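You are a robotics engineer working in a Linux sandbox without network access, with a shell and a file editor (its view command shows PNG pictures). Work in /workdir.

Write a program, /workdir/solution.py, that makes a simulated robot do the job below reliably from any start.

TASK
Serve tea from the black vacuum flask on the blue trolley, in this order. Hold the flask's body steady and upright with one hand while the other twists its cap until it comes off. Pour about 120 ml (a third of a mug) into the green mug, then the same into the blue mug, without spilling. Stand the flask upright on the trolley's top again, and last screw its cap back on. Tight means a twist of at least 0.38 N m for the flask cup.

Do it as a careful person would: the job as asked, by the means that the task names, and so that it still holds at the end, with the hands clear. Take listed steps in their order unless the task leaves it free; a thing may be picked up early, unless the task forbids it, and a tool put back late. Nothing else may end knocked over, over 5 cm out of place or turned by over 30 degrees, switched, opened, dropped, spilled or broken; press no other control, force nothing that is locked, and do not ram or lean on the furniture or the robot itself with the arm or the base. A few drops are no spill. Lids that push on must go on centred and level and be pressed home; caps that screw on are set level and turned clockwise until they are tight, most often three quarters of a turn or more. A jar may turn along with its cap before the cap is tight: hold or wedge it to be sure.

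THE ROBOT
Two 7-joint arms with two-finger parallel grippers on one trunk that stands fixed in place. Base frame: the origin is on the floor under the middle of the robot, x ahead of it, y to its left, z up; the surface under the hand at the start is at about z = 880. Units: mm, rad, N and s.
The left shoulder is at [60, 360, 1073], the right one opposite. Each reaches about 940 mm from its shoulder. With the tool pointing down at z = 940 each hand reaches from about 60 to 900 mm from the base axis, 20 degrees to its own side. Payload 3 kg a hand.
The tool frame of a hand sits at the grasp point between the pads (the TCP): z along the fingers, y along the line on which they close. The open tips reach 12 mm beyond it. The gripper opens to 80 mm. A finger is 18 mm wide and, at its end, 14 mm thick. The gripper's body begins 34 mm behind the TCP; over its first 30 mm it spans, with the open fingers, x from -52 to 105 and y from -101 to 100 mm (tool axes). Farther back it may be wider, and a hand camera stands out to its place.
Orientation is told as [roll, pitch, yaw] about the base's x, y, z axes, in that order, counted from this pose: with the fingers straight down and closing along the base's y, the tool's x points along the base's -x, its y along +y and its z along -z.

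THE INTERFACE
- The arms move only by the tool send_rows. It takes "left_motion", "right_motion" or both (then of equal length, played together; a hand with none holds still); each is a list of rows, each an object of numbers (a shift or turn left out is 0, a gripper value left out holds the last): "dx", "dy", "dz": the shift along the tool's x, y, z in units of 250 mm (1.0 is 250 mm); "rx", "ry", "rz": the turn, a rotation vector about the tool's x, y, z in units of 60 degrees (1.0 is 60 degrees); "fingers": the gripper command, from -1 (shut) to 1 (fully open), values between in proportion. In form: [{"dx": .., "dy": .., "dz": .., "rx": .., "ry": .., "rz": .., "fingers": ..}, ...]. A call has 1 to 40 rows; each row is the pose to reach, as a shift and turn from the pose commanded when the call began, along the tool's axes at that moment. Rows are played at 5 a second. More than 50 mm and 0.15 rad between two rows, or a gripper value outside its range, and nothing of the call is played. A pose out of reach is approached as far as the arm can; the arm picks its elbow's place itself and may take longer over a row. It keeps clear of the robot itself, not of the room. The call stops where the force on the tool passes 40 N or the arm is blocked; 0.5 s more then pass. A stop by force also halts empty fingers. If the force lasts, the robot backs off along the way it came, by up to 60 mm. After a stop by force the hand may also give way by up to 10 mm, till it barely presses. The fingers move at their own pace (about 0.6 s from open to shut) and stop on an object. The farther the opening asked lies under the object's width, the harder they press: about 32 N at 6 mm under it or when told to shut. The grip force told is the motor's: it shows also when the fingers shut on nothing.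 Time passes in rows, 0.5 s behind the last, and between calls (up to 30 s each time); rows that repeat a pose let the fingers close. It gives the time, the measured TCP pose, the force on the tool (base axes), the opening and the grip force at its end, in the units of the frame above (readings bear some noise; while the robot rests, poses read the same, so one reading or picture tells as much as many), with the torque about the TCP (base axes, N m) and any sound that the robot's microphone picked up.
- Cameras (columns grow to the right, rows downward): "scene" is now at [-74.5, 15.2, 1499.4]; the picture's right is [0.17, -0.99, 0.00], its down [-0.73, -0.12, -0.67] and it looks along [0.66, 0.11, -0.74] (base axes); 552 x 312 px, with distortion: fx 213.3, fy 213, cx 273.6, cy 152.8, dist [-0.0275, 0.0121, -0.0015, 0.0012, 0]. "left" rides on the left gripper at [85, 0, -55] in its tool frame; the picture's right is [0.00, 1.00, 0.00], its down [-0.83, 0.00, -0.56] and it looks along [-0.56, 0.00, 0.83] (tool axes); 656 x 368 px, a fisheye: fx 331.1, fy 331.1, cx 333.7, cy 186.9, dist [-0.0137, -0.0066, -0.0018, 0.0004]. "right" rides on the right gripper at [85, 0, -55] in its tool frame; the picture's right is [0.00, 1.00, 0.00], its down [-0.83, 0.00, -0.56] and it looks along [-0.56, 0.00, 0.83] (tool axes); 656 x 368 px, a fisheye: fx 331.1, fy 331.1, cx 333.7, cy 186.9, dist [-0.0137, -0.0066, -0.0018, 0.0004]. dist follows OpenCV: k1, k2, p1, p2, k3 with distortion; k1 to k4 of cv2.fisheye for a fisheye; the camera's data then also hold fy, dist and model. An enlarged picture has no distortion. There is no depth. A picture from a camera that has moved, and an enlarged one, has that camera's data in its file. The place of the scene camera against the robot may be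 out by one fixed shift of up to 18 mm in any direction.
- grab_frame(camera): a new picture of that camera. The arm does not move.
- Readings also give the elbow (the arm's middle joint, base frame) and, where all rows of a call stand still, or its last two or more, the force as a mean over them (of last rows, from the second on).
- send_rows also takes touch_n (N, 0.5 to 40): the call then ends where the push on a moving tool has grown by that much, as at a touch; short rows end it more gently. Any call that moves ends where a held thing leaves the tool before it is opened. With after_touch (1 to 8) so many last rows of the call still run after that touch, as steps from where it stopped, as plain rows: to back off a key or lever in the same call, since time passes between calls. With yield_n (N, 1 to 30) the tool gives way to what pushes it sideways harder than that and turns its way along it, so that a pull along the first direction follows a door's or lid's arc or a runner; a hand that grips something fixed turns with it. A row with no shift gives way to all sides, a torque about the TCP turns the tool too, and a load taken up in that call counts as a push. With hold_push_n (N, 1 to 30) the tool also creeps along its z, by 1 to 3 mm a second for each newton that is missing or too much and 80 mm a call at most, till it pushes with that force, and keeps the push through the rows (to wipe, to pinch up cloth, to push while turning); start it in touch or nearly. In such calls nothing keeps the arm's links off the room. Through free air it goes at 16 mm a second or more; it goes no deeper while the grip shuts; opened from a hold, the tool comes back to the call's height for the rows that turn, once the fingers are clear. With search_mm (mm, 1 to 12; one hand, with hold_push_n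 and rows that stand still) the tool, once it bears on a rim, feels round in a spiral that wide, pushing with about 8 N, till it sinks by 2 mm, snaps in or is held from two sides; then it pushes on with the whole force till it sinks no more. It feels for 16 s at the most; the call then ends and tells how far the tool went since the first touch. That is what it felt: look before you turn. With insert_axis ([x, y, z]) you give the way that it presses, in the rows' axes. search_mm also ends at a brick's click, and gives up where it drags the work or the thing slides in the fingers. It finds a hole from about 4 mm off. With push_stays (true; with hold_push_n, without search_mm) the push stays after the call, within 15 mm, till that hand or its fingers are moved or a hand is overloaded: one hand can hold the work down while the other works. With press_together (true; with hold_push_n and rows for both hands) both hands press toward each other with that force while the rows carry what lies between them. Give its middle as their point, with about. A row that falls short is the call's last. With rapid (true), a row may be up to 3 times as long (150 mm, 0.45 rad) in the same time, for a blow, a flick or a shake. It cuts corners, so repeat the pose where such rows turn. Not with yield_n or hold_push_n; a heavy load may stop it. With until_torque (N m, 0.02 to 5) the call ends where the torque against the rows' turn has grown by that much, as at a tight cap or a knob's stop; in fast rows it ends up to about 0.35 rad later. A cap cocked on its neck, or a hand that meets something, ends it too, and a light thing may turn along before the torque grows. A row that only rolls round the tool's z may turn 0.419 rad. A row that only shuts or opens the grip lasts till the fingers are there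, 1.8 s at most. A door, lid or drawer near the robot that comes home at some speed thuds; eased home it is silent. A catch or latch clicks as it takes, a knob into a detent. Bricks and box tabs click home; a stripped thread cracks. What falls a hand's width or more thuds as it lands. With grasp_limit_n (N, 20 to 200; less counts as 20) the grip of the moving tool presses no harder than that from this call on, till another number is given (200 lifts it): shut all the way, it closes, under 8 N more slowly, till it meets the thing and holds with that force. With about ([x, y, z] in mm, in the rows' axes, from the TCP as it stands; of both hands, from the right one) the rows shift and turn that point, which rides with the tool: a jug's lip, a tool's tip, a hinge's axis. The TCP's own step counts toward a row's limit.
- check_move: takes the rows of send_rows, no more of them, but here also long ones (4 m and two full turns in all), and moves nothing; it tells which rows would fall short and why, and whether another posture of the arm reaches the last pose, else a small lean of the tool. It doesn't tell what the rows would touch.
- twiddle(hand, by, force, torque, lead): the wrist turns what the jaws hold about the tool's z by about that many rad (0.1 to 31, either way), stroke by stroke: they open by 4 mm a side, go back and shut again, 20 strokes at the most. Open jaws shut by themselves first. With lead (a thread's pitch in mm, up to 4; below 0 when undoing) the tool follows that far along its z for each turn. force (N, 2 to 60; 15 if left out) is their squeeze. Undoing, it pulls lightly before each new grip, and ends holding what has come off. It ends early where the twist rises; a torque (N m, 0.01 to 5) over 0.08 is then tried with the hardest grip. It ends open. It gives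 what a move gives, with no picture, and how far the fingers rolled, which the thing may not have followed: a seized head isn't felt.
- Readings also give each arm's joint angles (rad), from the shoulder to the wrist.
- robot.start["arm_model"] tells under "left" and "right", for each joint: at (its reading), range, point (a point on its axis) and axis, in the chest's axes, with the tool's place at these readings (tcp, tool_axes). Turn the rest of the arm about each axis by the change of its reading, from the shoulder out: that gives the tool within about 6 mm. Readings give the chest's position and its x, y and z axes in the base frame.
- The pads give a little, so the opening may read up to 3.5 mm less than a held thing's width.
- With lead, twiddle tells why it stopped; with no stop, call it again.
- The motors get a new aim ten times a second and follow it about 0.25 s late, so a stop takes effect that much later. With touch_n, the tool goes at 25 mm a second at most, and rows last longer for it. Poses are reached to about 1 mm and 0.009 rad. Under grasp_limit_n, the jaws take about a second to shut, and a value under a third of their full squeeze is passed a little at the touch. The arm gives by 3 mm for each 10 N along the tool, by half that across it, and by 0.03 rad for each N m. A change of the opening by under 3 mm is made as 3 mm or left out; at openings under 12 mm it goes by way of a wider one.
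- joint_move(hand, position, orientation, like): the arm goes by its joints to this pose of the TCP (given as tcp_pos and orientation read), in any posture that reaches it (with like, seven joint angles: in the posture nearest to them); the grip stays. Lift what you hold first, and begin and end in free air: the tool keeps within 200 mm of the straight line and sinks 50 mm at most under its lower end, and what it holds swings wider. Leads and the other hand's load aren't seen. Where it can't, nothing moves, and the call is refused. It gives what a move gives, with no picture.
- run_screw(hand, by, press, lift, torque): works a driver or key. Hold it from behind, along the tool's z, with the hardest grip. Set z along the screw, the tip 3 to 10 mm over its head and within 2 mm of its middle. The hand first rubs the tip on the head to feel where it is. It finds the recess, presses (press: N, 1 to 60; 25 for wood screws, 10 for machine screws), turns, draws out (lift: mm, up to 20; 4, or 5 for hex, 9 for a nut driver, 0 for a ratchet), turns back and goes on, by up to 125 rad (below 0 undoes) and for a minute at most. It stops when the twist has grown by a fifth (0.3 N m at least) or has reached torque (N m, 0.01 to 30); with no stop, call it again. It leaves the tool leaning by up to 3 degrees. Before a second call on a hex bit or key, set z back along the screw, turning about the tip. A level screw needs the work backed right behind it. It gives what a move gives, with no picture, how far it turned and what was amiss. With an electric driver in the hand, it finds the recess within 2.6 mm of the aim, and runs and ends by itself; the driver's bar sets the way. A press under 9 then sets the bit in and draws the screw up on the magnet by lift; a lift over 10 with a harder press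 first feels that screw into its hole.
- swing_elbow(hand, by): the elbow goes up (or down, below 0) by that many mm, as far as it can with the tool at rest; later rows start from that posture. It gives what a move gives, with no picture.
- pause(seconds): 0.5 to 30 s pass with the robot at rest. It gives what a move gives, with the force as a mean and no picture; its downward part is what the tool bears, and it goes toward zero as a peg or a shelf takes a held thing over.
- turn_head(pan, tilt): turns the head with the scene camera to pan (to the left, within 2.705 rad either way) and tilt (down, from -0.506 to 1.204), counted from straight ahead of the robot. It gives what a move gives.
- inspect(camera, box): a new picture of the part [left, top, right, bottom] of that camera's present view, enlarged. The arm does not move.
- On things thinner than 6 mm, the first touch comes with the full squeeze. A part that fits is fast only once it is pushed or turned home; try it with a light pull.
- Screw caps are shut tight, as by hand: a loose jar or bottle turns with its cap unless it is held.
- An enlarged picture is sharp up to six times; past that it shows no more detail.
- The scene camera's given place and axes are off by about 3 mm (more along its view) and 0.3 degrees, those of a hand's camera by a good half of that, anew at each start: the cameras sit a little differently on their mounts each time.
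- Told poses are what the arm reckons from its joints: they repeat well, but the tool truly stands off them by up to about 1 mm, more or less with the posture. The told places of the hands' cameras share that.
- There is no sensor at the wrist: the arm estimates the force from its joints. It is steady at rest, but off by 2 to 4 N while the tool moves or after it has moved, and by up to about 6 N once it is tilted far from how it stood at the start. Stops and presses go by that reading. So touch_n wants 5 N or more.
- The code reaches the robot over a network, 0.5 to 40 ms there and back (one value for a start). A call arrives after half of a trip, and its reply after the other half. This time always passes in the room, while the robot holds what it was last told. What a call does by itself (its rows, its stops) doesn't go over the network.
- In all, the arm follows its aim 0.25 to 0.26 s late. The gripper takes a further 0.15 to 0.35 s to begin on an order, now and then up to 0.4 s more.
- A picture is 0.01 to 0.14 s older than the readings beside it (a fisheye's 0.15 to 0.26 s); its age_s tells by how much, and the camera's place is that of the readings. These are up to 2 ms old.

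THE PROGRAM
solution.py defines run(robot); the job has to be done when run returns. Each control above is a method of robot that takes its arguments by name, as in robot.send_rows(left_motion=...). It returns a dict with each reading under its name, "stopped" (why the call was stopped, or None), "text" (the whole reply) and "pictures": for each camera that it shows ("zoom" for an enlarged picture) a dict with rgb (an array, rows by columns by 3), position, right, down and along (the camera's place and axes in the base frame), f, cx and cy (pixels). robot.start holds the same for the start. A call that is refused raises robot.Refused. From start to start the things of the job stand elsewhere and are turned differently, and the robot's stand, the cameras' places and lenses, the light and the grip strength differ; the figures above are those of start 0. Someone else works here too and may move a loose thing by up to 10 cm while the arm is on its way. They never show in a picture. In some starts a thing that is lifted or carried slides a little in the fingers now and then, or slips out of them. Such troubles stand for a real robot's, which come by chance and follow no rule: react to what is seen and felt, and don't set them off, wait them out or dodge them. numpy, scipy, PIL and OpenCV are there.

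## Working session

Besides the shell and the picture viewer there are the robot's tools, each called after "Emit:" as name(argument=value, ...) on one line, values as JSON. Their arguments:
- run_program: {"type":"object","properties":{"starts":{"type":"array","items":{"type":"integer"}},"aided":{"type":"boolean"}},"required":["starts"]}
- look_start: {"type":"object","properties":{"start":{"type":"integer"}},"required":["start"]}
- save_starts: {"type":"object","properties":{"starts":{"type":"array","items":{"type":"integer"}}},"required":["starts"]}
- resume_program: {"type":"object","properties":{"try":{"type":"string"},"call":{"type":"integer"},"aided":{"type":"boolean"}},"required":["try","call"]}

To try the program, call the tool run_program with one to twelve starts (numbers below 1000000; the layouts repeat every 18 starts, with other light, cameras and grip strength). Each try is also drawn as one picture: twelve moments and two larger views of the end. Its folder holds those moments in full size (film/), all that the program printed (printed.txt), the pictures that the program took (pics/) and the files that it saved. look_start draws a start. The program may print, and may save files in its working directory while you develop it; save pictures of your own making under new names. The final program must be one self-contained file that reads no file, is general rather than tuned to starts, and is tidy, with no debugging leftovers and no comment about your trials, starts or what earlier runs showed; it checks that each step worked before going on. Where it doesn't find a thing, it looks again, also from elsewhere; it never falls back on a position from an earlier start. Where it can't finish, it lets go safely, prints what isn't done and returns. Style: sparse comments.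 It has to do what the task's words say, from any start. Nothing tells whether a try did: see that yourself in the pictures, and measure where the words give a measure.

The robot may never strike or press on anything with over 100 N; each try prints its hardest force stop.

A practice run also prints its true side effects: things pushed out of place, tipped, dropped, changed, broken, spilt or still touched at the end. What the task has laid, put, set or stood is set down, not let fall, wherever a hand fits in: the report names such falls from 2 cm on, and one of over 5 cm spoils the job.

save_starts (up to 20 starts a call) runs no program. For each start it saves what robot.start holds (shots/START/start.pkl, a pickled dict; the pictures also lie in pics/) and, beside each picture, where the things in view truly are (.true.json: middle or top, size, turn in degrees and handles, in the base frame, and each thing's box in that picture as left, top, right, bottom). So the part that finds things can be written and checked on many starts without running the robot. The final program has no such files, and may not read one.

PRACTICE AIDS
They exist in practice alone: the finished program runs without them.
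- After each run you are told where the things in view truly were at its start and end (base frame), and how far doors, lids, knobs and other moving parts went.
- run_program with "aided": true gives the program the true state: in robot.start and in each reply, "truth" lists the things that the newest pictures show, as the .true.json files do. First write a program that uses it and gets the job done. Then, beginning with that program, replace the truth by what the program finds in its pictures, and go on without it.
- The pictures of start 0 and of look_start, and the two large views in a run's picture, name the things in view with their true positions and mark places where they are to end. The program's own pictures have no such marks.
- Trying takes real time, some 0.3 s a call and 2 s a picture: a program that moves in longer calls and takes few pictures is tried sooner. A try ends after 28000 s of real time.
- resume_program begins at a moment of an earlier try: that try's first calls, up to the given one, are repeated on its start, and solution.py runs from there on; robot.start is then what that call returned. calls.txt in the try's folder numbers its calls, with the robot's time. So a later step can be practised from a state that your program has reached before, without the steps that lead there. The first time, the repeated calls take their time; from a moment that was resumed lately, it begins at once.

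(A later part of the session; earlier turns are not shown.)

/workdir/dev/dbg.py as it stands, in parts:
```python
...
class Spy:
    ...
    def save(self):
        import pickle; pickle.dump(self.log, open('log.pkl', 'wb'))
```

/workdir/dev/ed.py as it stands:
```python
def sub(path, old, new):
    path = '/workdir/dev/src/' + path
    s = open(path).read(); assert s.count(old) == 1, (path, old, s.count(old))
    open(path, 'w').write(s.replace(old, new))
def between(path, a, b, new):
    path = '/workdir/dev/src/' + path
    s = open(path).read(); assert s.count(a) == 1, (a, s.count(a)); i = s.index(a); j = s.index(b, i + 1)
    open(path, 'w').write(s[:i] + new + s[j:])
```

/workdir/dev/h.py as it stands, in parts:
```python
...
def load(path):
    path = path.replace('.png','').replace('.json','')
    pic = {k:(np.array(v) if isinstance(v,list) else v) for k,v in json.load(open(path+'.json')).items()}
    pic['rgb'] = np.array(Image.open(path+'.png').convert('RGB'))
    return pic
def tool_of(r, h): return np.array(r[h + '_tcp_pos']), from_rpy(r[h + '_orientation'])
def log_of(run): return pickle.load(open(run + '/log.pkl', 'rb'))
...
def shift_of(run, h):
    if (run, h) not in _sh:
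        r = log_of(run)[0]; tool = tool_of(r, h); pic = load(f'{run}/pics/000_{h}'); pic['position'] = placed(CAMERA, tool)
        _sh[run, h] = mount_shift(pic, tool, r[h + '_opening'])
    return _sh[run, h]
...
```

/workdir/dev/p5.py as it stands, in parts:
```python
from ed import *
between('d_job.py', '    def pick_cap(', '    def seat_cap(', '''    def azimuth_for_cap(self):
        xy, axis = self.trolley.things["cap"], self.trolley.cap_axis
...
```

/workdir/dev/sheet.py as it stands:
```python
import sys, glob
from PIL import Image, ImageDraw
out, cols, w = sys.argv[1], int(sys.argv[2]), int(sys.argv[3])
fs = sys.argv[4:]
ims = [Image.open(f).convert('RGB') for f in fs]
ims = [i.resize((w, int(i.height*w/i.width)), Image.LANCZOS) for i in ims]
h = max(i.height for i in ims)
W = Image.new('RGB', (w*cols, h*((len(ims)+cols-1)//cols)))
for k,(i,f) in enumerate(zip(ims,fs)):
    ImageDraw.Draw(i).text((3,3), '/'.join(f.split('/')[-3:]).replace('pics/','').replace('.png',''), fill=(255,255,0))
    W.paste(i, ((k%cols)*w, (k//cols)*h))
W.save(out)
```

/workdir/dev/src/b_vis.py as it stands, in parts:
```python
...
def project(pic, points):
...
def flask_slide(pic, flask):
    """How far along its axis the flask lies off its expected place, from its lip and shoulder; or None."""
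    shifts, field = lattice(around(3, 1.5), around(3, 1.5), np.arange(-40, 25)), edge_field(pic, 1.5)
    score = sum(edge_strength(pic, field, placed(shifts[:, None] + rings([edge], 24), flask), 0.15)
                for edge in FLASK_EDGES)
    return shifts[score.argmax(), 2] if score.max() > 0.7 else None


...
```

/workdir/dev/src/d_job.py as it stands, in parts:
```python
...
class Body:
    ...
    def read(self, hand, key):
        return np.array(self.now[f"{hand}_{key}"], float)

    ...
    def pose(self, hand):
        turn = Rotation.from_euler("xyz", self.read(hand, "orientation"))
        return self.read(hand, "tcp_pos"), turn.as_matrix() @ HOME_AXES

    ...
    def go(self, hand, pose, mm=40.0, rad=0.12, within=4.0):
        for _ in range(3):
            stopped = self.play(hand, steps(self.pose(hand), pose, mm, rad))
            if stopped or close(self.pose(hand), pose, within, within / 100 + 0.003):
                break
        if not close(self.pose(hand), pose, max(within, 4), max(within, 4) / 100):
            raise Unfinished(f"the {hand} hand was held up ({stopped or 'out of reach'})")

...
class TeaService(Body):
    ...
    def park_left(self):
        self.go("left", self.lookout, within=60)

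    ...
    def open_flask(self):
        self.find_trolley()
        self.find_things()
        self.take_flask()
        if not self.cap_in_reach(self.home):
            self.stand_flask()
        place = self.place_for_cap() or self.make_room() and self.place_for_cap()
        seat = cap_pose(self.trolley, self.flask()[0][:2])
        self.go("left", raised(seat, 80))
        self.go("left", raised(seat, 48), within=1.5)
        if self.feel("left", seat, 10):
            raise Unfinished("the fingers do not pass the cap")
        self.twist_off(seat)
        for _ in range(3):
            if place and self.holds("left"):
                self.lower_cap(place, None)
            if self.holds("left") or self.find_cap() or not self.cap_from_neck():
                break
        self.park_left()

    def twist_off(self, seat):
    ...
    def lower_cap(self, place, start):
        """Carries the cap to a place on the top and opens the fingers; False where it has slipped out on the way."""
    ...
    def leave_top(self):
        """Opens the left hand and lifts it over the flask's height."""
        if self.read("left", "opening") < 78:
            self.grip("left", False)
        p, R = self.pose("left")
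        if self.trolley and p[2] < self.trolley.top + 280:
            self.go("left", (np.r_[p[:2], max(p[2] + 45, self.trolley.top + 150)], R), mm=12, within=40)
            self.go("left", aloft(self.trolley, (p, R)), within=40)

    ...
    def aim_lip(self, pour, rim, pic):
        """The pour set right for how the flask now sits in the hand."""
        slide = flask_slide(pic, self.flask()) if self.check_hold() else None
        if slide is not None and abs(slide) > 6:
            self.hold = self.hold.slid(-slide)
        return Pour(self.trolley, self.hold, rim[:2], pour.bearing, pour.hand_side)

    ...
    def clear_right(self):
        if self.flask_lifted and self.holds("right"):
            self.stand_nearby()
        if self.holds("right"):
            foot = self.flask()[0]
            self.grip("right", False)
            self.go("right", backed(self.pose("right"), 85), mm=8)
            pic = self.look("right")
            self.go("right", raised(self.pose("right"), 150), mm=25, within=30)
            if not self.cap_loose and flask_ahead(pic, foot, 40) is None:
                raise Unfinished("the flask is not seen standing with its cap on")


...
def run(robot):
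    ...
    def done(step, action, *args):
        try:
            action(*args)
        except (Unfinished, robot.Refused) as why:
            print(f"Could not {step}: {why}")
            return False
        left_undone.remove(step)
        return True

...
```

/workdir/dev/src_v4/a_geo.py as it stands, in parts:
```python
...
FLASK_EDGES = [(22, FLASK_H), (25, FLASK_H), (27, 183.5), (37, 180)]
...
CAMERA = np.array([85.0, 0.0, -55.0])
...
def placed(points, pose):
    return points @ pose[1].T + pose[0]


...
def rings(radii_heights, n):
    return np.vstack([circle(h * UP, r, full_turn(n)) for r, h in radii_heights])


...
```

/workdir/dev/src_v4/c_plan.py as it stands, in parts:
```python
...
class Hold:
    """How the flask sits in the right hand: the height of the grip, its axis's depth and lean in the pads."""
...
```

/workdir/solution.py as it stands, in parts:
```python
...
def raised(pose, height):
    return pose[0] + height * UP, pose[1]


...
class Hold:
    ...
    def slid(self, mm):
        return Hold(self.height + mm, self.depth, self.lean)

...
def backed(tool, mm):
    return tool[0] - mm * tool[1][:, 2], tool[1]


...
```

Emit:
run_program(starts=[1,4,5,9,10,11,16,18,21,26], aided=true)

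```text
start 1: the program ran to its end; ended at 245 s after 174 calls; force stops 0; side effects: none; picture: runs/029_start1/film.png
truly, at the start (base frame, mm): vacuum flask middle [463.0, -77.0, 1002.0], turned 34.0 degrees; enamel mug middle [386.0, 125.0, 923.0], turned -122.0 degrees; enamel mug middle [610.0, 123.0, 923.0], turned -64.0 degrees; hoist trolley top top [600.0, -20.0, 883.0], turned 90.0 degrees; flask cup middle [463.0, -77.0, 1102.0], turned 34.0 degrees
truly, at the end (base frame, mm): vacuum flask middle [463.0, -78.0, 1002.0], turned 35.0 degrees; enamel mug middle [386.0, 125.0, 923.0], turned -122.0 degrees; enamel mug middle [610.0, 123.0, 923.0], turned -64.0 degrees; hoist trolley top top [600.0, -20.0, 883.0], turned 90.0 degrees; flask cup middle [463.0, -78.0, 1102.0], turned -171.0 degrees
mode 0 drop on neck after lifting
Cap: turned 348 degrees, up to 0.62 N m

start 4: the program ran to its end; ended at 229 s after 150 calls; force stops 0; side effects: none; picture: runs/029_start4/film.png
truly, at the start (base frame, mm): vacuum flask middle [350.0, -212.0, 1002.0], turned 28.0 degrees; enamel mug middle [371.0, 120.0, 923.0], turned 85.0 degrees; enamel mug middle [679.0, -34.0, 923.0], turned 152.0 degrees; hoist trolley top top [550.0, -20.0, 883.0], turned 90.0 degrees; flask cup middle [350.0, -212.0, 1102.0], turned 28.0 degrees
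truly, at the end (base frame, mm): vacuum flask middle [348.0, -213.0, 1002.0], turned 29.0 degrees; enamel mug middle [371.0, 120.0, 923.0], turned 85.0 degrees; enamel mug middle [679.0, -34.0, 923.0], turned 152.0 degrees; hoist trolley top top [550.0, -20.0, 883.0], turned 90.0 degrees; flask cup middle [348.0, -213.0, 1102.0], turned -136.0 degrees
mode 1 drop on neck when fetching
Cap: turned 350 degrees, up to 0.59 N m

start 5: the program ran to its end; ended at 232 s after 154 calls; force stops 0; side effects: none; picture: runs/029_start5/film.png
truly, at the start (base frame, mm): vacuum flask middle [396.0, -183.0, 1002.0], turned 63.0 degrees; enamel mug middle [510.0, 123.0, 923.0], turned 42.0 degrees; enamel mug middle [746.0, -16.0, 923.0], turned 139.0 degrees; hoist trolley top top [650.0, -20.0, 883.0], turned 90.0 degrees; flask cup middle [396.0, -183.0, 1102.0], turned 63.0 degrees
truly, at the end (base frame, mm): vacuum flask middle [397.0, -182.0, 1002.0], turned 59.0 degrees; enamel mug middle [510.0, 123.0, 923.0], turned 42.0 degrees; enamel mug middle [746.0, -16.0, 923.0], turned 139.0 degrees; hoist trolley top top [650.0, -20.0, 883.0], turned 90.0 degrees; flask cup middle [397.0, -182.0, 1102.0], turned -105.0 degrees
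mode 1 drop on neck when fetching
Cap: turned 359 degrees, up to 0.62 N m

start 9: the program ran to its end; ended at 218 s after 153 calls; force stops 0; side effects: none; picture: runs/029_start9/film.png
truly, at the start (base frame, mm): vacuum flask middle [432.0, -56.0, 1002.0], turned 25.0 degrees; enamel mug middle [687.0, 109.0, 923.0], turned -39.0 degrees; enamel mug middle [722.0, -116.0, 923.0], turned -139.0 degrees; hoist trolley top top [650.0, -20.0, 883.0], turned 90.0 degrees; flask cup middle [432.0, -56.0, 1102.0], turned 25.0 degrees
truly, at the end (base frame, mm): vacuum flask middle [432.0, -55.0, 1002.0], turned 22.0 degrees; enamel mug middle [687.0, 109.0, 923.0], turned -39.0 degrees; enamel mug middle [722.0, -116.0, 923.0], turned -139.0 degrees; hoist trolley top top [650.0, -20.0, 883.0], turned 90.0 degrees; flask cup middle [432.0, -55.0, 1102.0], turned 171.0 degrees
mode 1 drop on neck when fetching
Cap: turned 365 degrees, up to 0.98 N m

start 10: the program ran to its end; ended at 247 s after 176 calls; force stops 0; side effects: none; picture: runs/029_start10/film.png
truly, at the start (base frame, mm): vacuum flask middle [538.0, -221.0, 1002.0], turned 152.0 degrees; enamel mug middle [555.0, 77.0, 923.0], turned 3.0 degrees; enamel mug middle [699.0, -56.0, 923.0], turned -10.0 degrees; hoist trolley top top [600.0, -70.0, 883.0], turned 90.0 degrees; flask cup middle [538.0, -221.0, 1102.0], turned 152.0 degrees
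truly, at the end (base frame, mm): vacuum flask middle [498.0, -201.0, 1002.0], turned 152.0 degrees; enamel mug middle [555.0, 77.0, 923.0], turned 3.0 degrees; enamel mug middle [699.0, -56.0, 923.0], turned -10.0 degrees; hoist trolley top top [600.0, -70.0, 883.0], turned 90.0 degrees; flask cup middle [498.0, -201.0, 1102.0], turned -68.0 degrees
mode 0 drop on neck after lifting
Cap: turned 342 degrees, up to 0.71 N m

start 11: the program ran to its end; ended at 267 s after 168 calls; force stops 0; side effects: none; picture: runs/029_start11/film.png
truly, at the start (base frame, mm): vacuum flask middle [337.0, -176.0, 1002.0], turned -72.0 degrees; enamel mug middle [425.0, 61.0, 923.0], turned 167.0 degrees; enamel mug middle [582.0, 163.0, 923.0], turned 11.0 degrees; hoist trolley top top [600.0, 30.0, 883.0], turned 90.0 degrees; flask cup middle [337.0, -176.0, 1102.0], turned -72.0 degrees
truly, at the end (base frame, mm): vacuum flask middle [337.0, -176.0, 1002.0], turned -73.0 degrees; enamel mug middle [425.0, 61.0, 923.0], turned 167.0 degrees; enamel mug middle [582.0, 163.0, 923.0], turned 11.0 degrees; hoist trolley top top [600.0, 30.0, 883.0], turned 90.0 degrees; flask cup middle [337.0, -176.0, 1102.0], turned 52.0 degrees
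mode 0 drop on neck after lifting
Cap: turned 349 degrees, up to 0.69 N m

start 16: the program ran to its end; ended at 191 s after 127 calls; force stops 0; side effects: none; picture: runs/029_start16/film.png
truly, at the start (base frame, mm): vacuum flask middle [538.0, -232.0, 1002.0], turned 10.0 degrees; enamel mug middle [333.0, -23.0, 923.0], turned 4.0 degrees; enamel mug middle [720.0, 97.0, 923.0], turned 5.0 degrees; hoist trolley top top [550.0, -70.0, 883.0], turned 90.0 degrees; flask cup middle [538.0, -232.0, 1102.0], turned 10.0 degrees
truly, at the end (base frame, mm): vacuum flask middle [498.0, -193.0, 1002.0], turned 12.0 degrees; enamel mug middle [333.0, -23.0, 923.0], turned 4.0 degrees; enamel mug middle [720.0, 97.0, 923.0], turned 5.0 degrees; hoist trolley top top [550.0, -70.0, 883.0], turned 90.0 degrees; flask cup middle [498.0, -193.0, 1102.0], turned 122.0 degrees
mode 0 drop on neck after lifting
Cap: turned 341 degrees, up to 0.62 N m

start 18: the program ran to its end; ended at 257 s after 176 calls; force stops 0; side effects: none; picture: runs/029_start18/film.png
truly, at the start (base frame, mm): vacuum flask middle [475.0, -66.0, 1002.0], turned -3.0 degrees; enamel mug middle [492.0, 143.0, 923.0], turned -106.0 degrees; enamel mug middle [735.0, 83.0, 923.0], turned 1.0 degrees; hoist trolley top top [650.0, -20.0, 883.0], turned 90.0 degrees; flask cup middle [475.0, -66.0, 1102.0], turned -3.0 degrees
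truly, at the end (base frame, mm): vacuum flask middle [442.0, -171.0, 1002.0], turned -4.0 degrees; enamel mug middle [492.0, 143.0, 923.0], turned -106.0 degrees; enamel mug middle [735.0, 83.0, 923.0], turned 1.0 degrees; hoist trolley top top [650.0, -20.0, 883.0], turned 90.0 degrees; flask cup middle [442.0, -171.0, 1102.0], turned 145.0 degrees
mode 1 drop on neck when fetching
Cap: turned 339 degrees, up to 0.59 N m

start 21: the program ran to its end; ended at 164 s after 106 calls; force stops 1, the hardest at 43 N; side effects: none; picture: runs/029_start21/film.png
truly, at the start (base frame, mm): vacuum flask middle [480.0, -142.0, 1002.0], turned -141.0 degrees; enamel mug middle [394.0, 139.0, 923.0], turned -175.0 degrees; enamel mug middle [773.0, 71.0, 923.0], turned -28.0 degrees; hoist trolley top top [650.0, 30.0, 883.0], turned 90.0 degrees; flask cup middle [480.0, -142.0, 1102.0], turned -141.0 degrees
truly, at the end (base frame, mm): vacuum flask middle [480.0, -141.0, 1002.0], turned -142.0 degrees; enamel mug middle [394.0, 139.0, 923.0], turned -175.0 degrees; enamel mug middle [773.0, 71.0, 923.0], turned -28.0 degrees; hoist trolley top top [650.0, 30.0, 883.0], turned 90.0 degrees; flask cup middle [480.0, -141.0, 1102.0], turned -20.0 degrees
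mode 2 drop low
Cap: turned 350 degrees, up to 0.65 N m

start 26: the program ran to its end; ended at 236 s after 153 calls; force stops 0; side effects: none; picture: runs/029_start26/film.png
truly, at the start (base frame, mm): vacuum flask middle [435.0, -159.0, 1002.0], turned 123.0 degrees; enamel mug middle [520.0, -25.0, 923.0], turned -91.0 degrees; enamel mug middle [411.0, 124.0, 923.0], turned -94.0 degrees; hoist trolley top top [600.0, -20.0, 883.0], turned 90.0 degrees; flask cup middle [435.0, -159.0, 1102.0], turned 123.0 degrees
truly, at the end (base frame, mm): vacuum flask middle [435.0, -159.0, 1002.0], turned 121.0 degrees; enamel mug middle [520.0, -25.0, 923.0], turned -91.0 degrees; enamel mug middle [411.0, 124.0, 923.0], turned -94.0 degrees; hoist trolley top top [600.0, -20.0, 883.0], turned 90.0 degrees; flask cup middle [435.0, -159.0, 1102.0], turned -141.0 degrees
mode 1 drop on neck when fetching
Cap: turned 351 degrees, up to 0.76 N m
```

```bash
cd /workdir; grep -n -B8 -A8 "passed\|40 N\|force on the tool r" runs/029_start21/dev.txt | cut -c1-220 | head -50; grep -c "cap_in = (" runs/029_start*/dev.txt | tr '\n' ' '
```

```text
35-      #44 t=54.1 HELD flask cup [1.07 0.   6.6 ] tilt 0 at [ 480. -142. 1104.] open 71.4 force 33.1
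36-   #44 t=54.1 grip_on_neck = True
37-#47 t=60.1 > lift_off_neck
38-#47 t=60.1 > lift_cap
39-   #50 t=63.4 cap_hangs_low = False
40-   #50 t=63.4 lift_cap = True
41-#51 t=65.5 > lower_cap
42-      #53 t=74.3 MOVED flask cup [540.  59. 965.] -> [540.  59. 914.] yaw 125.0 tilt 0; L [539.2, 59.2, 971.0] R [479.6, -146.5, 1003.9]
43:      #55 send_rows t=77.5 STOP stopped in row 5 (left hand): the force on the tool passed its limit at 43 N (the readings are from after the stop); the
44-      #55 t=77.5 MOVED flask cup [540.  59. 914.] -> [541.  63. 914.] yaw 124.0 tilt 0; L [540.1, 66.5, 958.9] R [479.7, -146.6, 1003.9]
45-   #56 t=79.2 lower_cap = False
46-#56 t=79.2 > find_cap
47-   #61 t=87.0 mugs_in = {blue: [757.74  80.98 962.67], green: [409.03 141.79 962.67]}
48-   #62 t=87.0 cap_in = ([541.8   63.6  914.97], [0. 0. 1.])
49-      guess [540.    67.   914.97] [0.7] scores [0.68 0.5  0.38 0.38 0.44 0.39]
50-   #62 t=87.0 find_cap = True
51-#63 t=89.9 > fetch_cap
runs/029_start1/dev.txt:3 runs/029_start10/dev.txt:5 runs/029_start11/dev.txt:6 runs/029_start16/dev.txt:3 runs/029_start18/dev.txt:3 runs/029_start21/dev.txt:3 runs/029_start26/dev.txt:3 runs/029_start4/dev.txt:6 runs/029_start5/dev.txt:5 runs/029_start9/dev.txt:3 
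```

```bash
cd /workdir; for r in runs/025_start* runs/026_start*; do if grep -q "flask_slide" $r/dev.txt; then echo == $r; grep "flask_slide\|HELD vacuum\|flask_in_hand\|> let_run\|> put_down" $r/dev.txt | awk '/let_run/ {a=1} a' | cut -c1-120 | sed 's/ at \[.*//' | head -24; fi; done
```

```text
== runs/025_start34
#135 t=131.1 > let_run
   #137 t=131.1 flask_slide = -12.00
   #140 t=132.1 flask_slide = 9.00
#281 t=199.9 > let_run
   #292 t=203.8 flask_slide = 7.00
#387 t=249.0 > put_down
      #396 t=258.7 HELD vacuum flask [ 1.6  -0.31  5.  ] tilt 0
== runs/025_start36
#139 t=154.9 > let_run
   #141 t=154.9 flask_in_hand = ([0.  0.2 6.4], [-0.97  0.02 -0.24])
   #153 t=159.2 flask_slide = -11.00
      #160 t=162.1 HELD vacuum flask [ 5.7   0.25 10.6 ] tilt 68
   #165 t=163.1 flask_in_hand = ([0.   0.18 8.4 ], [-0.95  0.01 -0.3 ])
   #171 t=165.2 flask_slide = 10.00
   #180 t=168.1 flask_slide = -9.00
      #233 t=194.8 HELD vacuum flask [10.52  0.26 13.93] tilt 20
   #234 t=194.8 flask_in_hand = ([ 0.    0.09 10.2 ], [-0.95  0.01 -0.32])
#245 t=204.4 > put_down
   #252 t=210.7 flask_in_hand = ([ 0.   -1.97 10.33], [-0.95 -0.   -0.3 ])
      #255 t=215.0 HELD vacuum flask [ 3.9  -0.18  4.7 ] tilt 0
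   #256 t=215.0 flask_in_hand = ([ 0. -0.  4.], [-1.  0. -0.])
#290 t=236.4 > let_run
   #304 t=240.7 flask_slide = -7.00
#406 t=289.6 > put_down
      #415 t=300.4 HELD vacuum flask [3.46 0.29 5.36] tilt 0
== runs/026_start14
#99 t=113.8 > let_run
   #101 t=113.8 flask_slide = -8.00
   #213 t=161.6 flask_in_hand = ([0.   0.32 4.82], [-1.    0.   -0.04])
#235 t=175.8 > let_run
   #258 t=182.2 flask_in_hand = ([0.   0.17 6.21], [-1.   -0.   -0.01])
   #270 t=185.9 flask_in_hand = ([0.   0.32 4.82], [-1.    0.   -0.04])
#332 t=217.2 > put_down
      #341 t=227.8 HELD vacuum flask [ 3.9  -0.62  5.6 ] tilt 0
== runs/026_start17
#105 t=118.8 > let_run
   #119 t=123.1 flask_in_hand = ([0.   0.3  5.59], [-1.    0.   -0.01])
   #122 t=124.2 flask_in_hand = ([ 0.   -0.29  4.8 ], [-1.    0.   -0.04])
   #122 t=124.2 flask_slide = -11.00
   #152 t=134.2 flask_slide = 8.00
      #215 t=169.6 HELD vacuum flask [13.69 -0.24  6.05] tilt 1
#254 t=194.7 > let_run
   #262 t=197.8 flask_slide = -8.00
   #280 t=204.3 flask_in_hand = ([ 0.  -0.   4.4], [-1.   -0.   -0.07])
      #353 t=243.8 HELD vacuum flask [17.84 -0.04  5.61] tilt 0
   #356 t=244.9 flask_in_hand = ([0.  0.  5.2], [-1.    0.   -0.04])
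#376 t=255.7 > put_down
      #386 t=268.2 HELD vacuum flask [ 2.94 -0.48  5.48] tilt 0
== runs/026_start20
#130 t=137.4 > let_run
   #132 t=137.4 flask_in_hand = ([ 0.   -0.25  4.38], [-0.99  0.   -0.13])
   #135 t=138.5 flask_in_hand = ([ 0.  -0.   4.8], [-0.98  0.01 -0.18])
   #144 t=141.5 flask_slide = -9.00
#265 t=201.9 > let_run
   #267 t=201.9 flask_slide = 9.00
      #341 t=234.0 HELD vacuum flask [ 4.57 -0.12  6.68] tilt 33
   #342 t=234.0 flask_in_hand = ([ 0.  -0.   6.4], [-0.97  0.   -0.23])
#398 t=264.4 > put_down
      #407 t=275.7 HELD vacuum flask [3.4  0.09 5.8 ] tilt 0
== runs/026_start24
#100 t=115.0 > let_run
   #102 t=115.0 flask_in_hand = ([ 0.   -0.22  4.78], [-0.98  0.02 -0.19])
   #108 t=117.5 flask_in_hand = ([0.   0.21 4.01], [-0.97  0.02 -0.22])
   #108 t=117.5 flask_slide = -14.00
   #111 t=118.5 flask_in_hand = ([ 0.   -0.22  4.78], [-0.98  0.02 -0.19])
   #111 t=118.5 flask_slide = 11.00
   #129 t=124.5 flask_in_hand = ([ 0.   -0.66  6.35], [-0.99  0.01 -0.17])
   #141 t=128.4 flask_in_hand = ([ 0.   -0.22  4.78], [-0.98  0.02 -0.19])
#234 t=180.4 > let_run
      #306 t=209.0 HELD vacuum flask [ 4.4   1.34 10.45] tilt 47
   #308 t=211.1 flask_in_hand = ([ 0.   -0.27  8.98], [-0.96  0.01 -0.27])
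      #317 t=216.7 HELD vacuum flask [ 8.1  -0.1  12.01] tilt 14
#340 t=231.8 > put_down
      #349 t=242.8 HELD vacuum flask [2.09 0.44 7.3 ] tilt 0
== runs/026_start37
#101 t=115.0 > let_run
   #112 t=118.1 flask_slide = -13.00
   #115 t=119.1 flask_in_hand = ([0.   0.28 5.22], [-1.    0.   -0.04])
   #115 t=119.1 flask_slide = 15.00
   #118 t=120.0 flask_slide = -9.00
   #154 t=131.6 flask_slide = 7.00
   #172 t=138.1 flask_slide = -7.00
#233 t=178.0 > let_run
   #274 t=190.6 flask_in_hand = ([ 0.   -0.13  4.59], [-1.   -0.01 -0.07])
#333 t=222.1 > put_down
      #342 t=232.7 HELD vacuum flask [ 3.3  -0.57  5.11] tilt 0
== runs/026_start38
#123 t=127.8 > let_run
   #125 t=127.8 flask_in_hand = ([0.  0.  5.2], [-0.99 -0.01 -0.16])
   #134 t=131.7 flask_slide = -11.00
   #143 t=134.5 flask_slide = 11.00
      #218 t=164.5 HELD vacuum flask [5.38 0.02 7.39] tilt 27
   #221 t=165.6 flask_in_hand = ([ 0.   -0.11  6.6 ], [-0.98 -0.01 -0.21])
#269 t=194.2 > let_run
   #271 t=194.2 flask_slide = -12.00
#399 t=254.0 > put_down
      #408 t=265.2 HELD vacuum flask [ 1.81 -0.08  6.1 ] tilt 0
== runs/026_start40
#100 t=110.8 > let_run
   #120 t=116.5 flask_slide = -7.00
      #148 t=125.6 HELD vacuum flask [10.48 -0.03  5.76] tilt 82
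   #150 t=125.6 flask_in_hand = ([0.  0.  6.8], [-1.  0.  0.])
      #237 t=174.1 HELD vacuum flask [17.27  0.13  6.66] tilt 43
#243 t=179.1 > let_run
   #245 t=179.1 flask_slide = -13.00
#357 t=228.4 > put_down
   #364 t=236.3 flask_in_hand = ([0.   3.5  3.72], [-1.   -0.   -0.01])
      #366 t=239.3 HELD vacuum flask [ 3.78 -0.11  4.72] tilt 0
      #400 t=300.8 HELD vacuum flask [3.77 0.28 7.31] tilt 0
== runs/026_start6
#98 t=109.3 > let_run
      #196 t=152.3 HELD vacuum flask [ 8.   -0.17  4.92] tilt 1
   #212 t=161.7 flask_in_hand = ([0.   0.16 4.21], [-1.   -0.   -0.01])
#221 t=168.0 > let_run
   #226 t=169.1 flask_in_hand = ([0.   0.5  6.21], [-1.   -0.    0.02])
   #229 t=170.0 flask_slide = -7.00
   #232 t=171.0 flask_in_hand = ([0.  0.  4.4], [-1.   -0.01 -0.01])
#318 t=211.9 > put_down
   #325 t=219.6 flask_in_hand = ([0.   3.4  4.61], [-1.   -0.01 -0.01])
      #327 t=221.9 HELD vacuum flask [3.2  0.14 5.  ] tilt 0
== runs/026_start8
#96 t=107.6 > let_run
   #101 t=108.7 flask_slide = -8.00
   #104 t=109.6 flask_slide = 8.00
   #107 t=110.5 flask_slide = -8.00
   #113 t=112.3 flask_slide = 9.00
   #122 t=115.0 flask_slide = -7.00
   #149 t=123.1 flask_slide = 8.00
#231 t=169.0 > let_run
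   #233 t=169.0 flask_slide = -7.00
   #242 t=171.7 flask_in_hand = ([0.   0.13 6.2 ], [-1.    0.   -0.06])
   #242 t=171.7 flask_slide = 8.00
   #251 t=174.4 flask_slide = -7.00
   #257 t=176.3 flask_in_hand = ([0.  0.  5.2], [-1.   -0.   -0.09])
#338 t=214.5 > put_down
      #348 t=226.0 HELD vacuum flask [2.91 0.08 5.59] tilt 0
```

```bash
cd /workdir/dev; cat > t68.py <<'E'
from h import *
import re
# slide scores against the truth, for the pour zooms of a run
def cases(run):
    calls = [l.split() for l in open(run + '/calls.txt')]
    insp = [int(c[0]) for c in calls if c[3] == 'inspect']
    zooms = sorted(glob.glob(run + '/pics/*_zoom.png')); L = log_of(run)
    txt = open(run + '/dev.txt').read()
    spans = [(int(a), int(b)) for a, b in zip(re.findall(r'#(\d+) t=\S+ > let_run', txt), re.findall(r'#(\d+) t=\S+ let_run =', txt))]
    for n, f in zip(insp, zooms):
        if not any(a < n <= b for a, b in spans): continue
        r = [r for r in L if r['n'] <= n][-1]
        T = [t for t in r['truth'] if t['name'] == 'vacuum flask']
        if not T: continue
        pic = load(f); pic['position'] = placed(CAMERA + shift_of(run, 'left'), tool_of(r, 'left'))
        tool = tool_of(r, 'right'); rel = (np.array(T[0]['centre']) - tool[0]) @ tool[1]
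        base = np.degrees(np.arccos(-tool[1][2, 0]))
        best = min(np.arange(-0.4, 0.1, 0.005), key=lambda l: abs(np.degrees(np.arccos(Hold(120, 5.5, l).flask(tool)[1][2, 2])) - T[0]['tilt']) + abs(l))
        h = Hold(120, 5.5, best); R = h.flask(tool)[1]
        yield n, f, pic, (np.array(T[0]['centre']) - 119 * R[:, 2], R), T[0]['tilt']
if __name__ == '__main__':
    run = '../runs/026_start8'; ims = []
    for n, f, pic, flask, tilt in list(cases(run))[::3][:8]:
        im = Image.fromarray(np.uint8(255 * (pic['rgb'] / 255.) ** 0.55)); d = ImageDraw.Draw(im)
        for e in FLASK_EDGES:
            for u, v in project(pic, placed(rings([e], 24), flask)): d.ellipse([u - 1, v - 1, u + 1, v + 1], fill='red')
        d.text((5, 5), f'{n} tilt {tilt} slide {flask_slide(pic, flask)}', fill='yellow'); im.save(f'/tmp/o{len(ims)}.png'); ims.append(f'/tmp/o{len(ims)}.png')
    os.system('python3 sheet.py /tmp/s.png 4 440 ' + ' '.join(ims))
E
python3 t68.py
```

```text
(no output)
```

View /tmp/s.png

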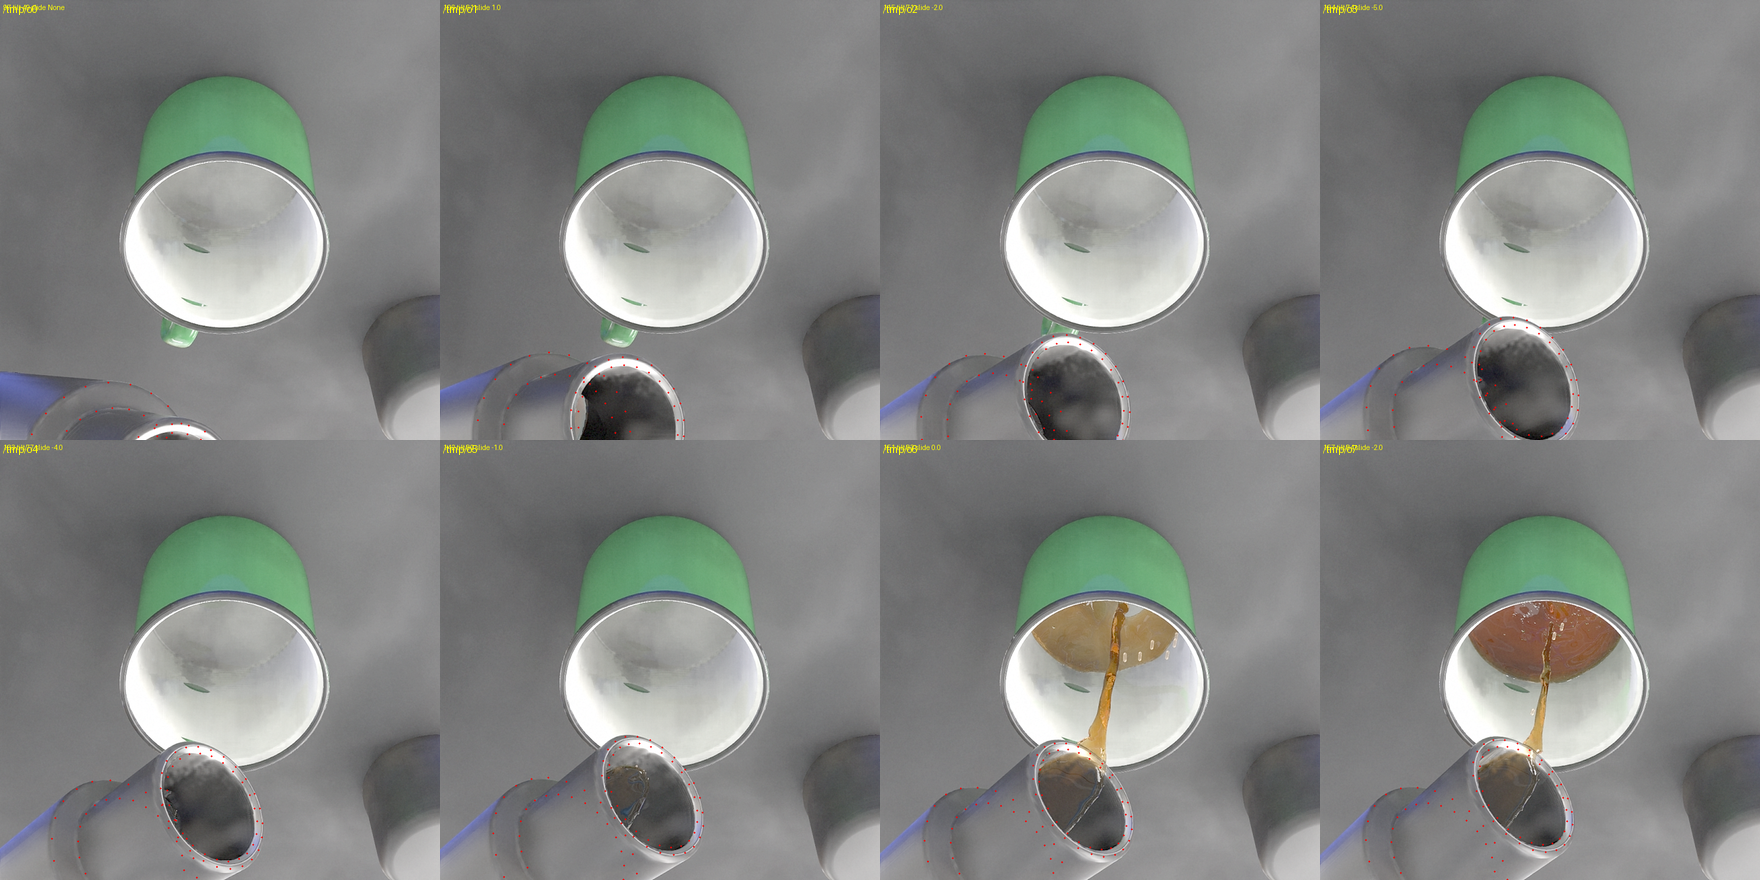

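```bash
cd /workdir/dev; python3 - <<'E'
from ed import *
sub('d_job.py', 'self.hold = self.hold.slid(-slide)', 'self.hold = self.hold.slid(-0.6 * slide)')
sub('d_job.py', '''            self.lower_cap(place, None)
        self.leave_top()
''', '''            self.lower_cap(place, None)
        if self.lookout:
            self.leave_top()
            self.park_left()
''')
sub('d_job.py', '''        if self.trolley and p[2] < self.trolley.top + 280:''', '''        if p[2] < self.trolley.top + 280:''')
sub('d_job.py', '''            self.go("right", raised(self.pose("right"), 150), mm=25, within=30)
''', '''            self.go("right", raised(backed(self.pose("right"), 70), 150), mm=25, within=80)
''')
E
./build.sh; cd ..; sed -n '/^class TeaService/,$p' solution.py | sed -n '1,140p'
```

```text
1590 solution.py
class TeaService(Body):
    def __init__(self, robot):
        super().__init__(robot)
        self.trolley = self.lookout = self.home = None
        self.hold, self.steepest = Hold(), 0.0
        self.flask_lifted = self.in_corner = self.cap_loose = False

    def flask(self):
        return self.hold.flask(self.pose("right"))

    def tilt(self):
        return float(np.degrees(np.arccos(self.flask()[1][2, 2])))

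    def right_side(self):
        """The right arm and the flask as obstacles to the left arm."""
        return self.hold.balls(self.arms["right"], self.joints("right"))

    def planner(self, hand):
        return self.arms[hand], self.joints(hand), self.trolley

    def cap_way_from(self, start):
        return partial(cap_way, self.trolley, self.flask()[0][:2], start)

    def cap_in_reach(self, xy, _=None):
        seat, arm = cap_pose(self.trolley, xy), self.arms["left"]
        return arm.margin(arm.trace(self.joints("left"), [raised(seat, 100), raised(seat, 50), seat])) > 0.3

    def suits_flask(self, xy, obstacles):
        """Whether the left hand can work the cap, and fetch it, with the flask stood at a place."""
        cap, way = self.trolley.things.get("cap"), partial(cap_way, self.trolley, xy, None)
        return self.cap_in_reach(xy) and (cap is None or leaves_room(self.trolley, cap, obstacles)
                                          and plan_cap_grip(*self.planner("left"), cap, way, obstacles, 4) is not None)

    def park_left(self):
        self.go("left", self.lookout, within=60)

    def left_view(self, xy, distances, obstacles, dislike, tried):
        """A view of a place on the top for the left camera, if possible from a side not tried yet; or None."""
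        def cost(bearing, eye):
            return dislike(bearing, eye) + 3 * sum(abs(bearing - b) < 0.5 for b in tried)
        return plan_view(*self.planner("left"), self.pose("left"), xy, distances, obstacles, cost)

    def look_from(self, view, tried):
        if view:
            tried.append(view[0])
            self.play("left", steps(self.pose("left"), view[1], 40, 0.12))
        return self.look("left")

    def look_round(self, xy, tried):
        """A picture of a place on the top, past the right arm."""
        target, obstacles = self.trolley.point(xy, 60)[None], self.right_side()

        def hidden(_, eye):
            return max(0.0, 45 - sight_gap(eye, target, obstacles)[0]) / 20
        return self.look_from(self.left_view(xy, [450, 510], obstacles, hidden, tried), tried)

    def view_of_pour(self, pour, path, tried=()):
        def off_side(bearing, _):
            aside = abs(wrapped(bearing - pour.bearing - np.pi))
            return 0.6 * abs(aside - 0.7) + 2 * (aside > 1.8)
        obstacles = np.vstack([self.hold.balls(self.arms["right"], q) for q in path[6:]])
        return self.left_view(pour.mug, [360, 420, 480], obstacles, off_side, tried)

    # Finding things

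    def find_trolley(self):
        for pan in (0.0, 0.5, -0.5):
            self.call("turn_head", pan=pan, tilt=0.72)
            found = trolley_in(self.look("scene"), 600 * heading(pan) + ROUGH_TOP * UP, 600)
            if found:
                break
        else:
            raise Unfinished("the trolley is not in sight")
        trolley = self.trolley = Trolley(*found)
        self.lookout = view_pose(trolley.point(trolley.centre - [45, 0], 40), -np.pi / 2, 540, 1.08, 0.47)
        self.go("right", (trolley.point(trolley.centre - [80, 320], 450), self.pose("right")[1]), within=30)
        self.park_left()
        pic = self.look("left")
        trolley.centre, trolley.turn = trolley_in(pic, trolley.point(trolley.centre), 400) or found
        rims = [fit_rim(self.zoom("left", box_round(pic, rim, 65)), rim) for rim in self.note_mugs(pic).values()]
        heights = [rim[2] - RIM_H for rim, share in rims if share > 0.7]
        trolley.top = np.mean(heights or [trolley.top])

    def last_seen(self, name):
        return self.trolley.things.get(name, self.trolley.centre)

    def note_mugs(self, pic):
        seen = mugs_in(pic, self.trolley.point(self.trolley.centre, RIM_H), 310)
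        seen = {colour: rim for colour, rim in seen.items() if self.trolley.overhang(rim[:2]) < 15}
        self.trolley.things.update({colour: rim[:2] for colour, rim in seen.items()})
        return seen

    def in_sight(self, pic, places):
        """At which of the places on the top a cap would show, past the mugs, the flask and the right arm."""
        trolley = self.trolley
        middles = np.c_[places, np.full(len(places), trolley.top + CAP_R)]
        balls = np.vstack([self.right_side(), *(np.r_[trolley.point(trolley.things[c], 45), 48] for c in COLOURS)])
        return (sight_gap(pic["position"], middles, balls) > 0) & inside(pic, project(pic, middles))

    def cap_seen_at(self, pic, guess):
        seen = cap_in(self.zoom("left", box_round(pic, guess, 90)), guess, self.trolley.top)
        if seen is None or not self.in_sight(pic, [seen[0][:2]]).all():
            return False
        self.trolley.things["cap"], self.trolley.cap_axis = seen[0][:2], seen[1]
        return True

    def note_cap(self, pic):
        """Looks closely at the cap's last place and, where that is empty, at the likeliest others; True if seen."""
        trolley = self.trolley
        if "cap" in trolley.things:
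            if not self.in_sight(pic, [trolley.things["cap"]]).all():
                return False
            if self.cap_seen_at(pic, trolley.point(trolley.things["cap"], CAP_R)):
                return True
        places = trolley.places(trolley.centre, 5, 10)
        guesses = cap_guesses(pic, places[self.in_sight(pic, places)], trolley.top)
        return any(self.cap_seen_at(pic, guess) for guess in guesses)

    def note_things(self):
        pic = self.look("left")
        seen = set(self.note_mugs(pic))
        return seen | {"cap"} if self.cap_loose and not self.holds("left") and self.note_cap(pic) else seen

    def moved_since(self, before):
        return any(apart(xy, before.get(name, np.inf)) > 10 for name, xy in self.trolley.things.items())

    def find_things(self):
        """Looks over the top from the lookout, and from elsewhere for a mug that is not seen; returns what is seen."""
        seen, tried = self.note_things(), {colour: [] for colour in COLOURS}
        for colour in COLOURS * 3:
            if colour not in seen:
                seen |= set(self.note_mugs(self.look_round(self.last_seen(colour), tried[colour])))
        if any(tried.values()):
            self.park_left()
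        if not all(colour in self.trolley.things for colour in COLOURS):
            raise Unfinished("a mug is not in sight")
        return seen

    def find_cap(self):
        """Looks for the cap from the lookout, then from elsewhere; True where it is seen."""
```

```bash
cd /workdir/dev; python3 - <<'E'
from ed import *
sub('d_job.py', 'except (Unfinished, robot.Refused) as why:', 'except (Unfinished, robot.Refused, np.linalg.LinAlgError) as why:')
E
./build.sh; rm -rf src_v5; cp -r src src_v5; cd ..; grep -nE "open\(|pickle|truth|_say|Spy" solution.py; tail -32 solution.py
```

```text
1590 solution.py
                raise Unfinished("the flask is not seen standing with its cap on")


def stream_step(amount, rate, last_step):
    """Degrees to tilt further to keep up a thin stream; near the end each step is given time to show."""
    if amount > PORTION - 35 and last_step > 0.25:
        return 0.0
    wanted = np.clip((PORTION - amount) / 4, 6, 14)
    return float(np.clip((wanted - rate) / 16 + wanted / 30, 0, 1))


def run(robot):
    job = TeaService(robot)
    left_undone = ["take the cap off", *(f"pour into the {colour} mug" for colour in COLOURS), "stand the flask",
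                   "screw the cap on", "take the right hand away", "take the left hand away"]

    def done(step, action, *args):
        try:
            action(*args)
        except (Unfinished, robot.Refused, np.linalg.LinAlgError) as why:
            print(f"Could not {step}: {why}")
            return False
        left_undone.remove(step)
        return True

    if done("take the cap off", job.open_flask):
        all(done(f"pour into the {colour} mug", job.fill, colour) for colour in COLOURS)
        if done("stand the flask", job.stand_flask):
            done("screw the cap on", job.close_flask)
    done("take the left hand away", job.clear_left)
    done("take the right hand away", job.clear_right)
    print("Not done: " + "; ".join(left_undone) if left_undone else "Tea is served.")
```

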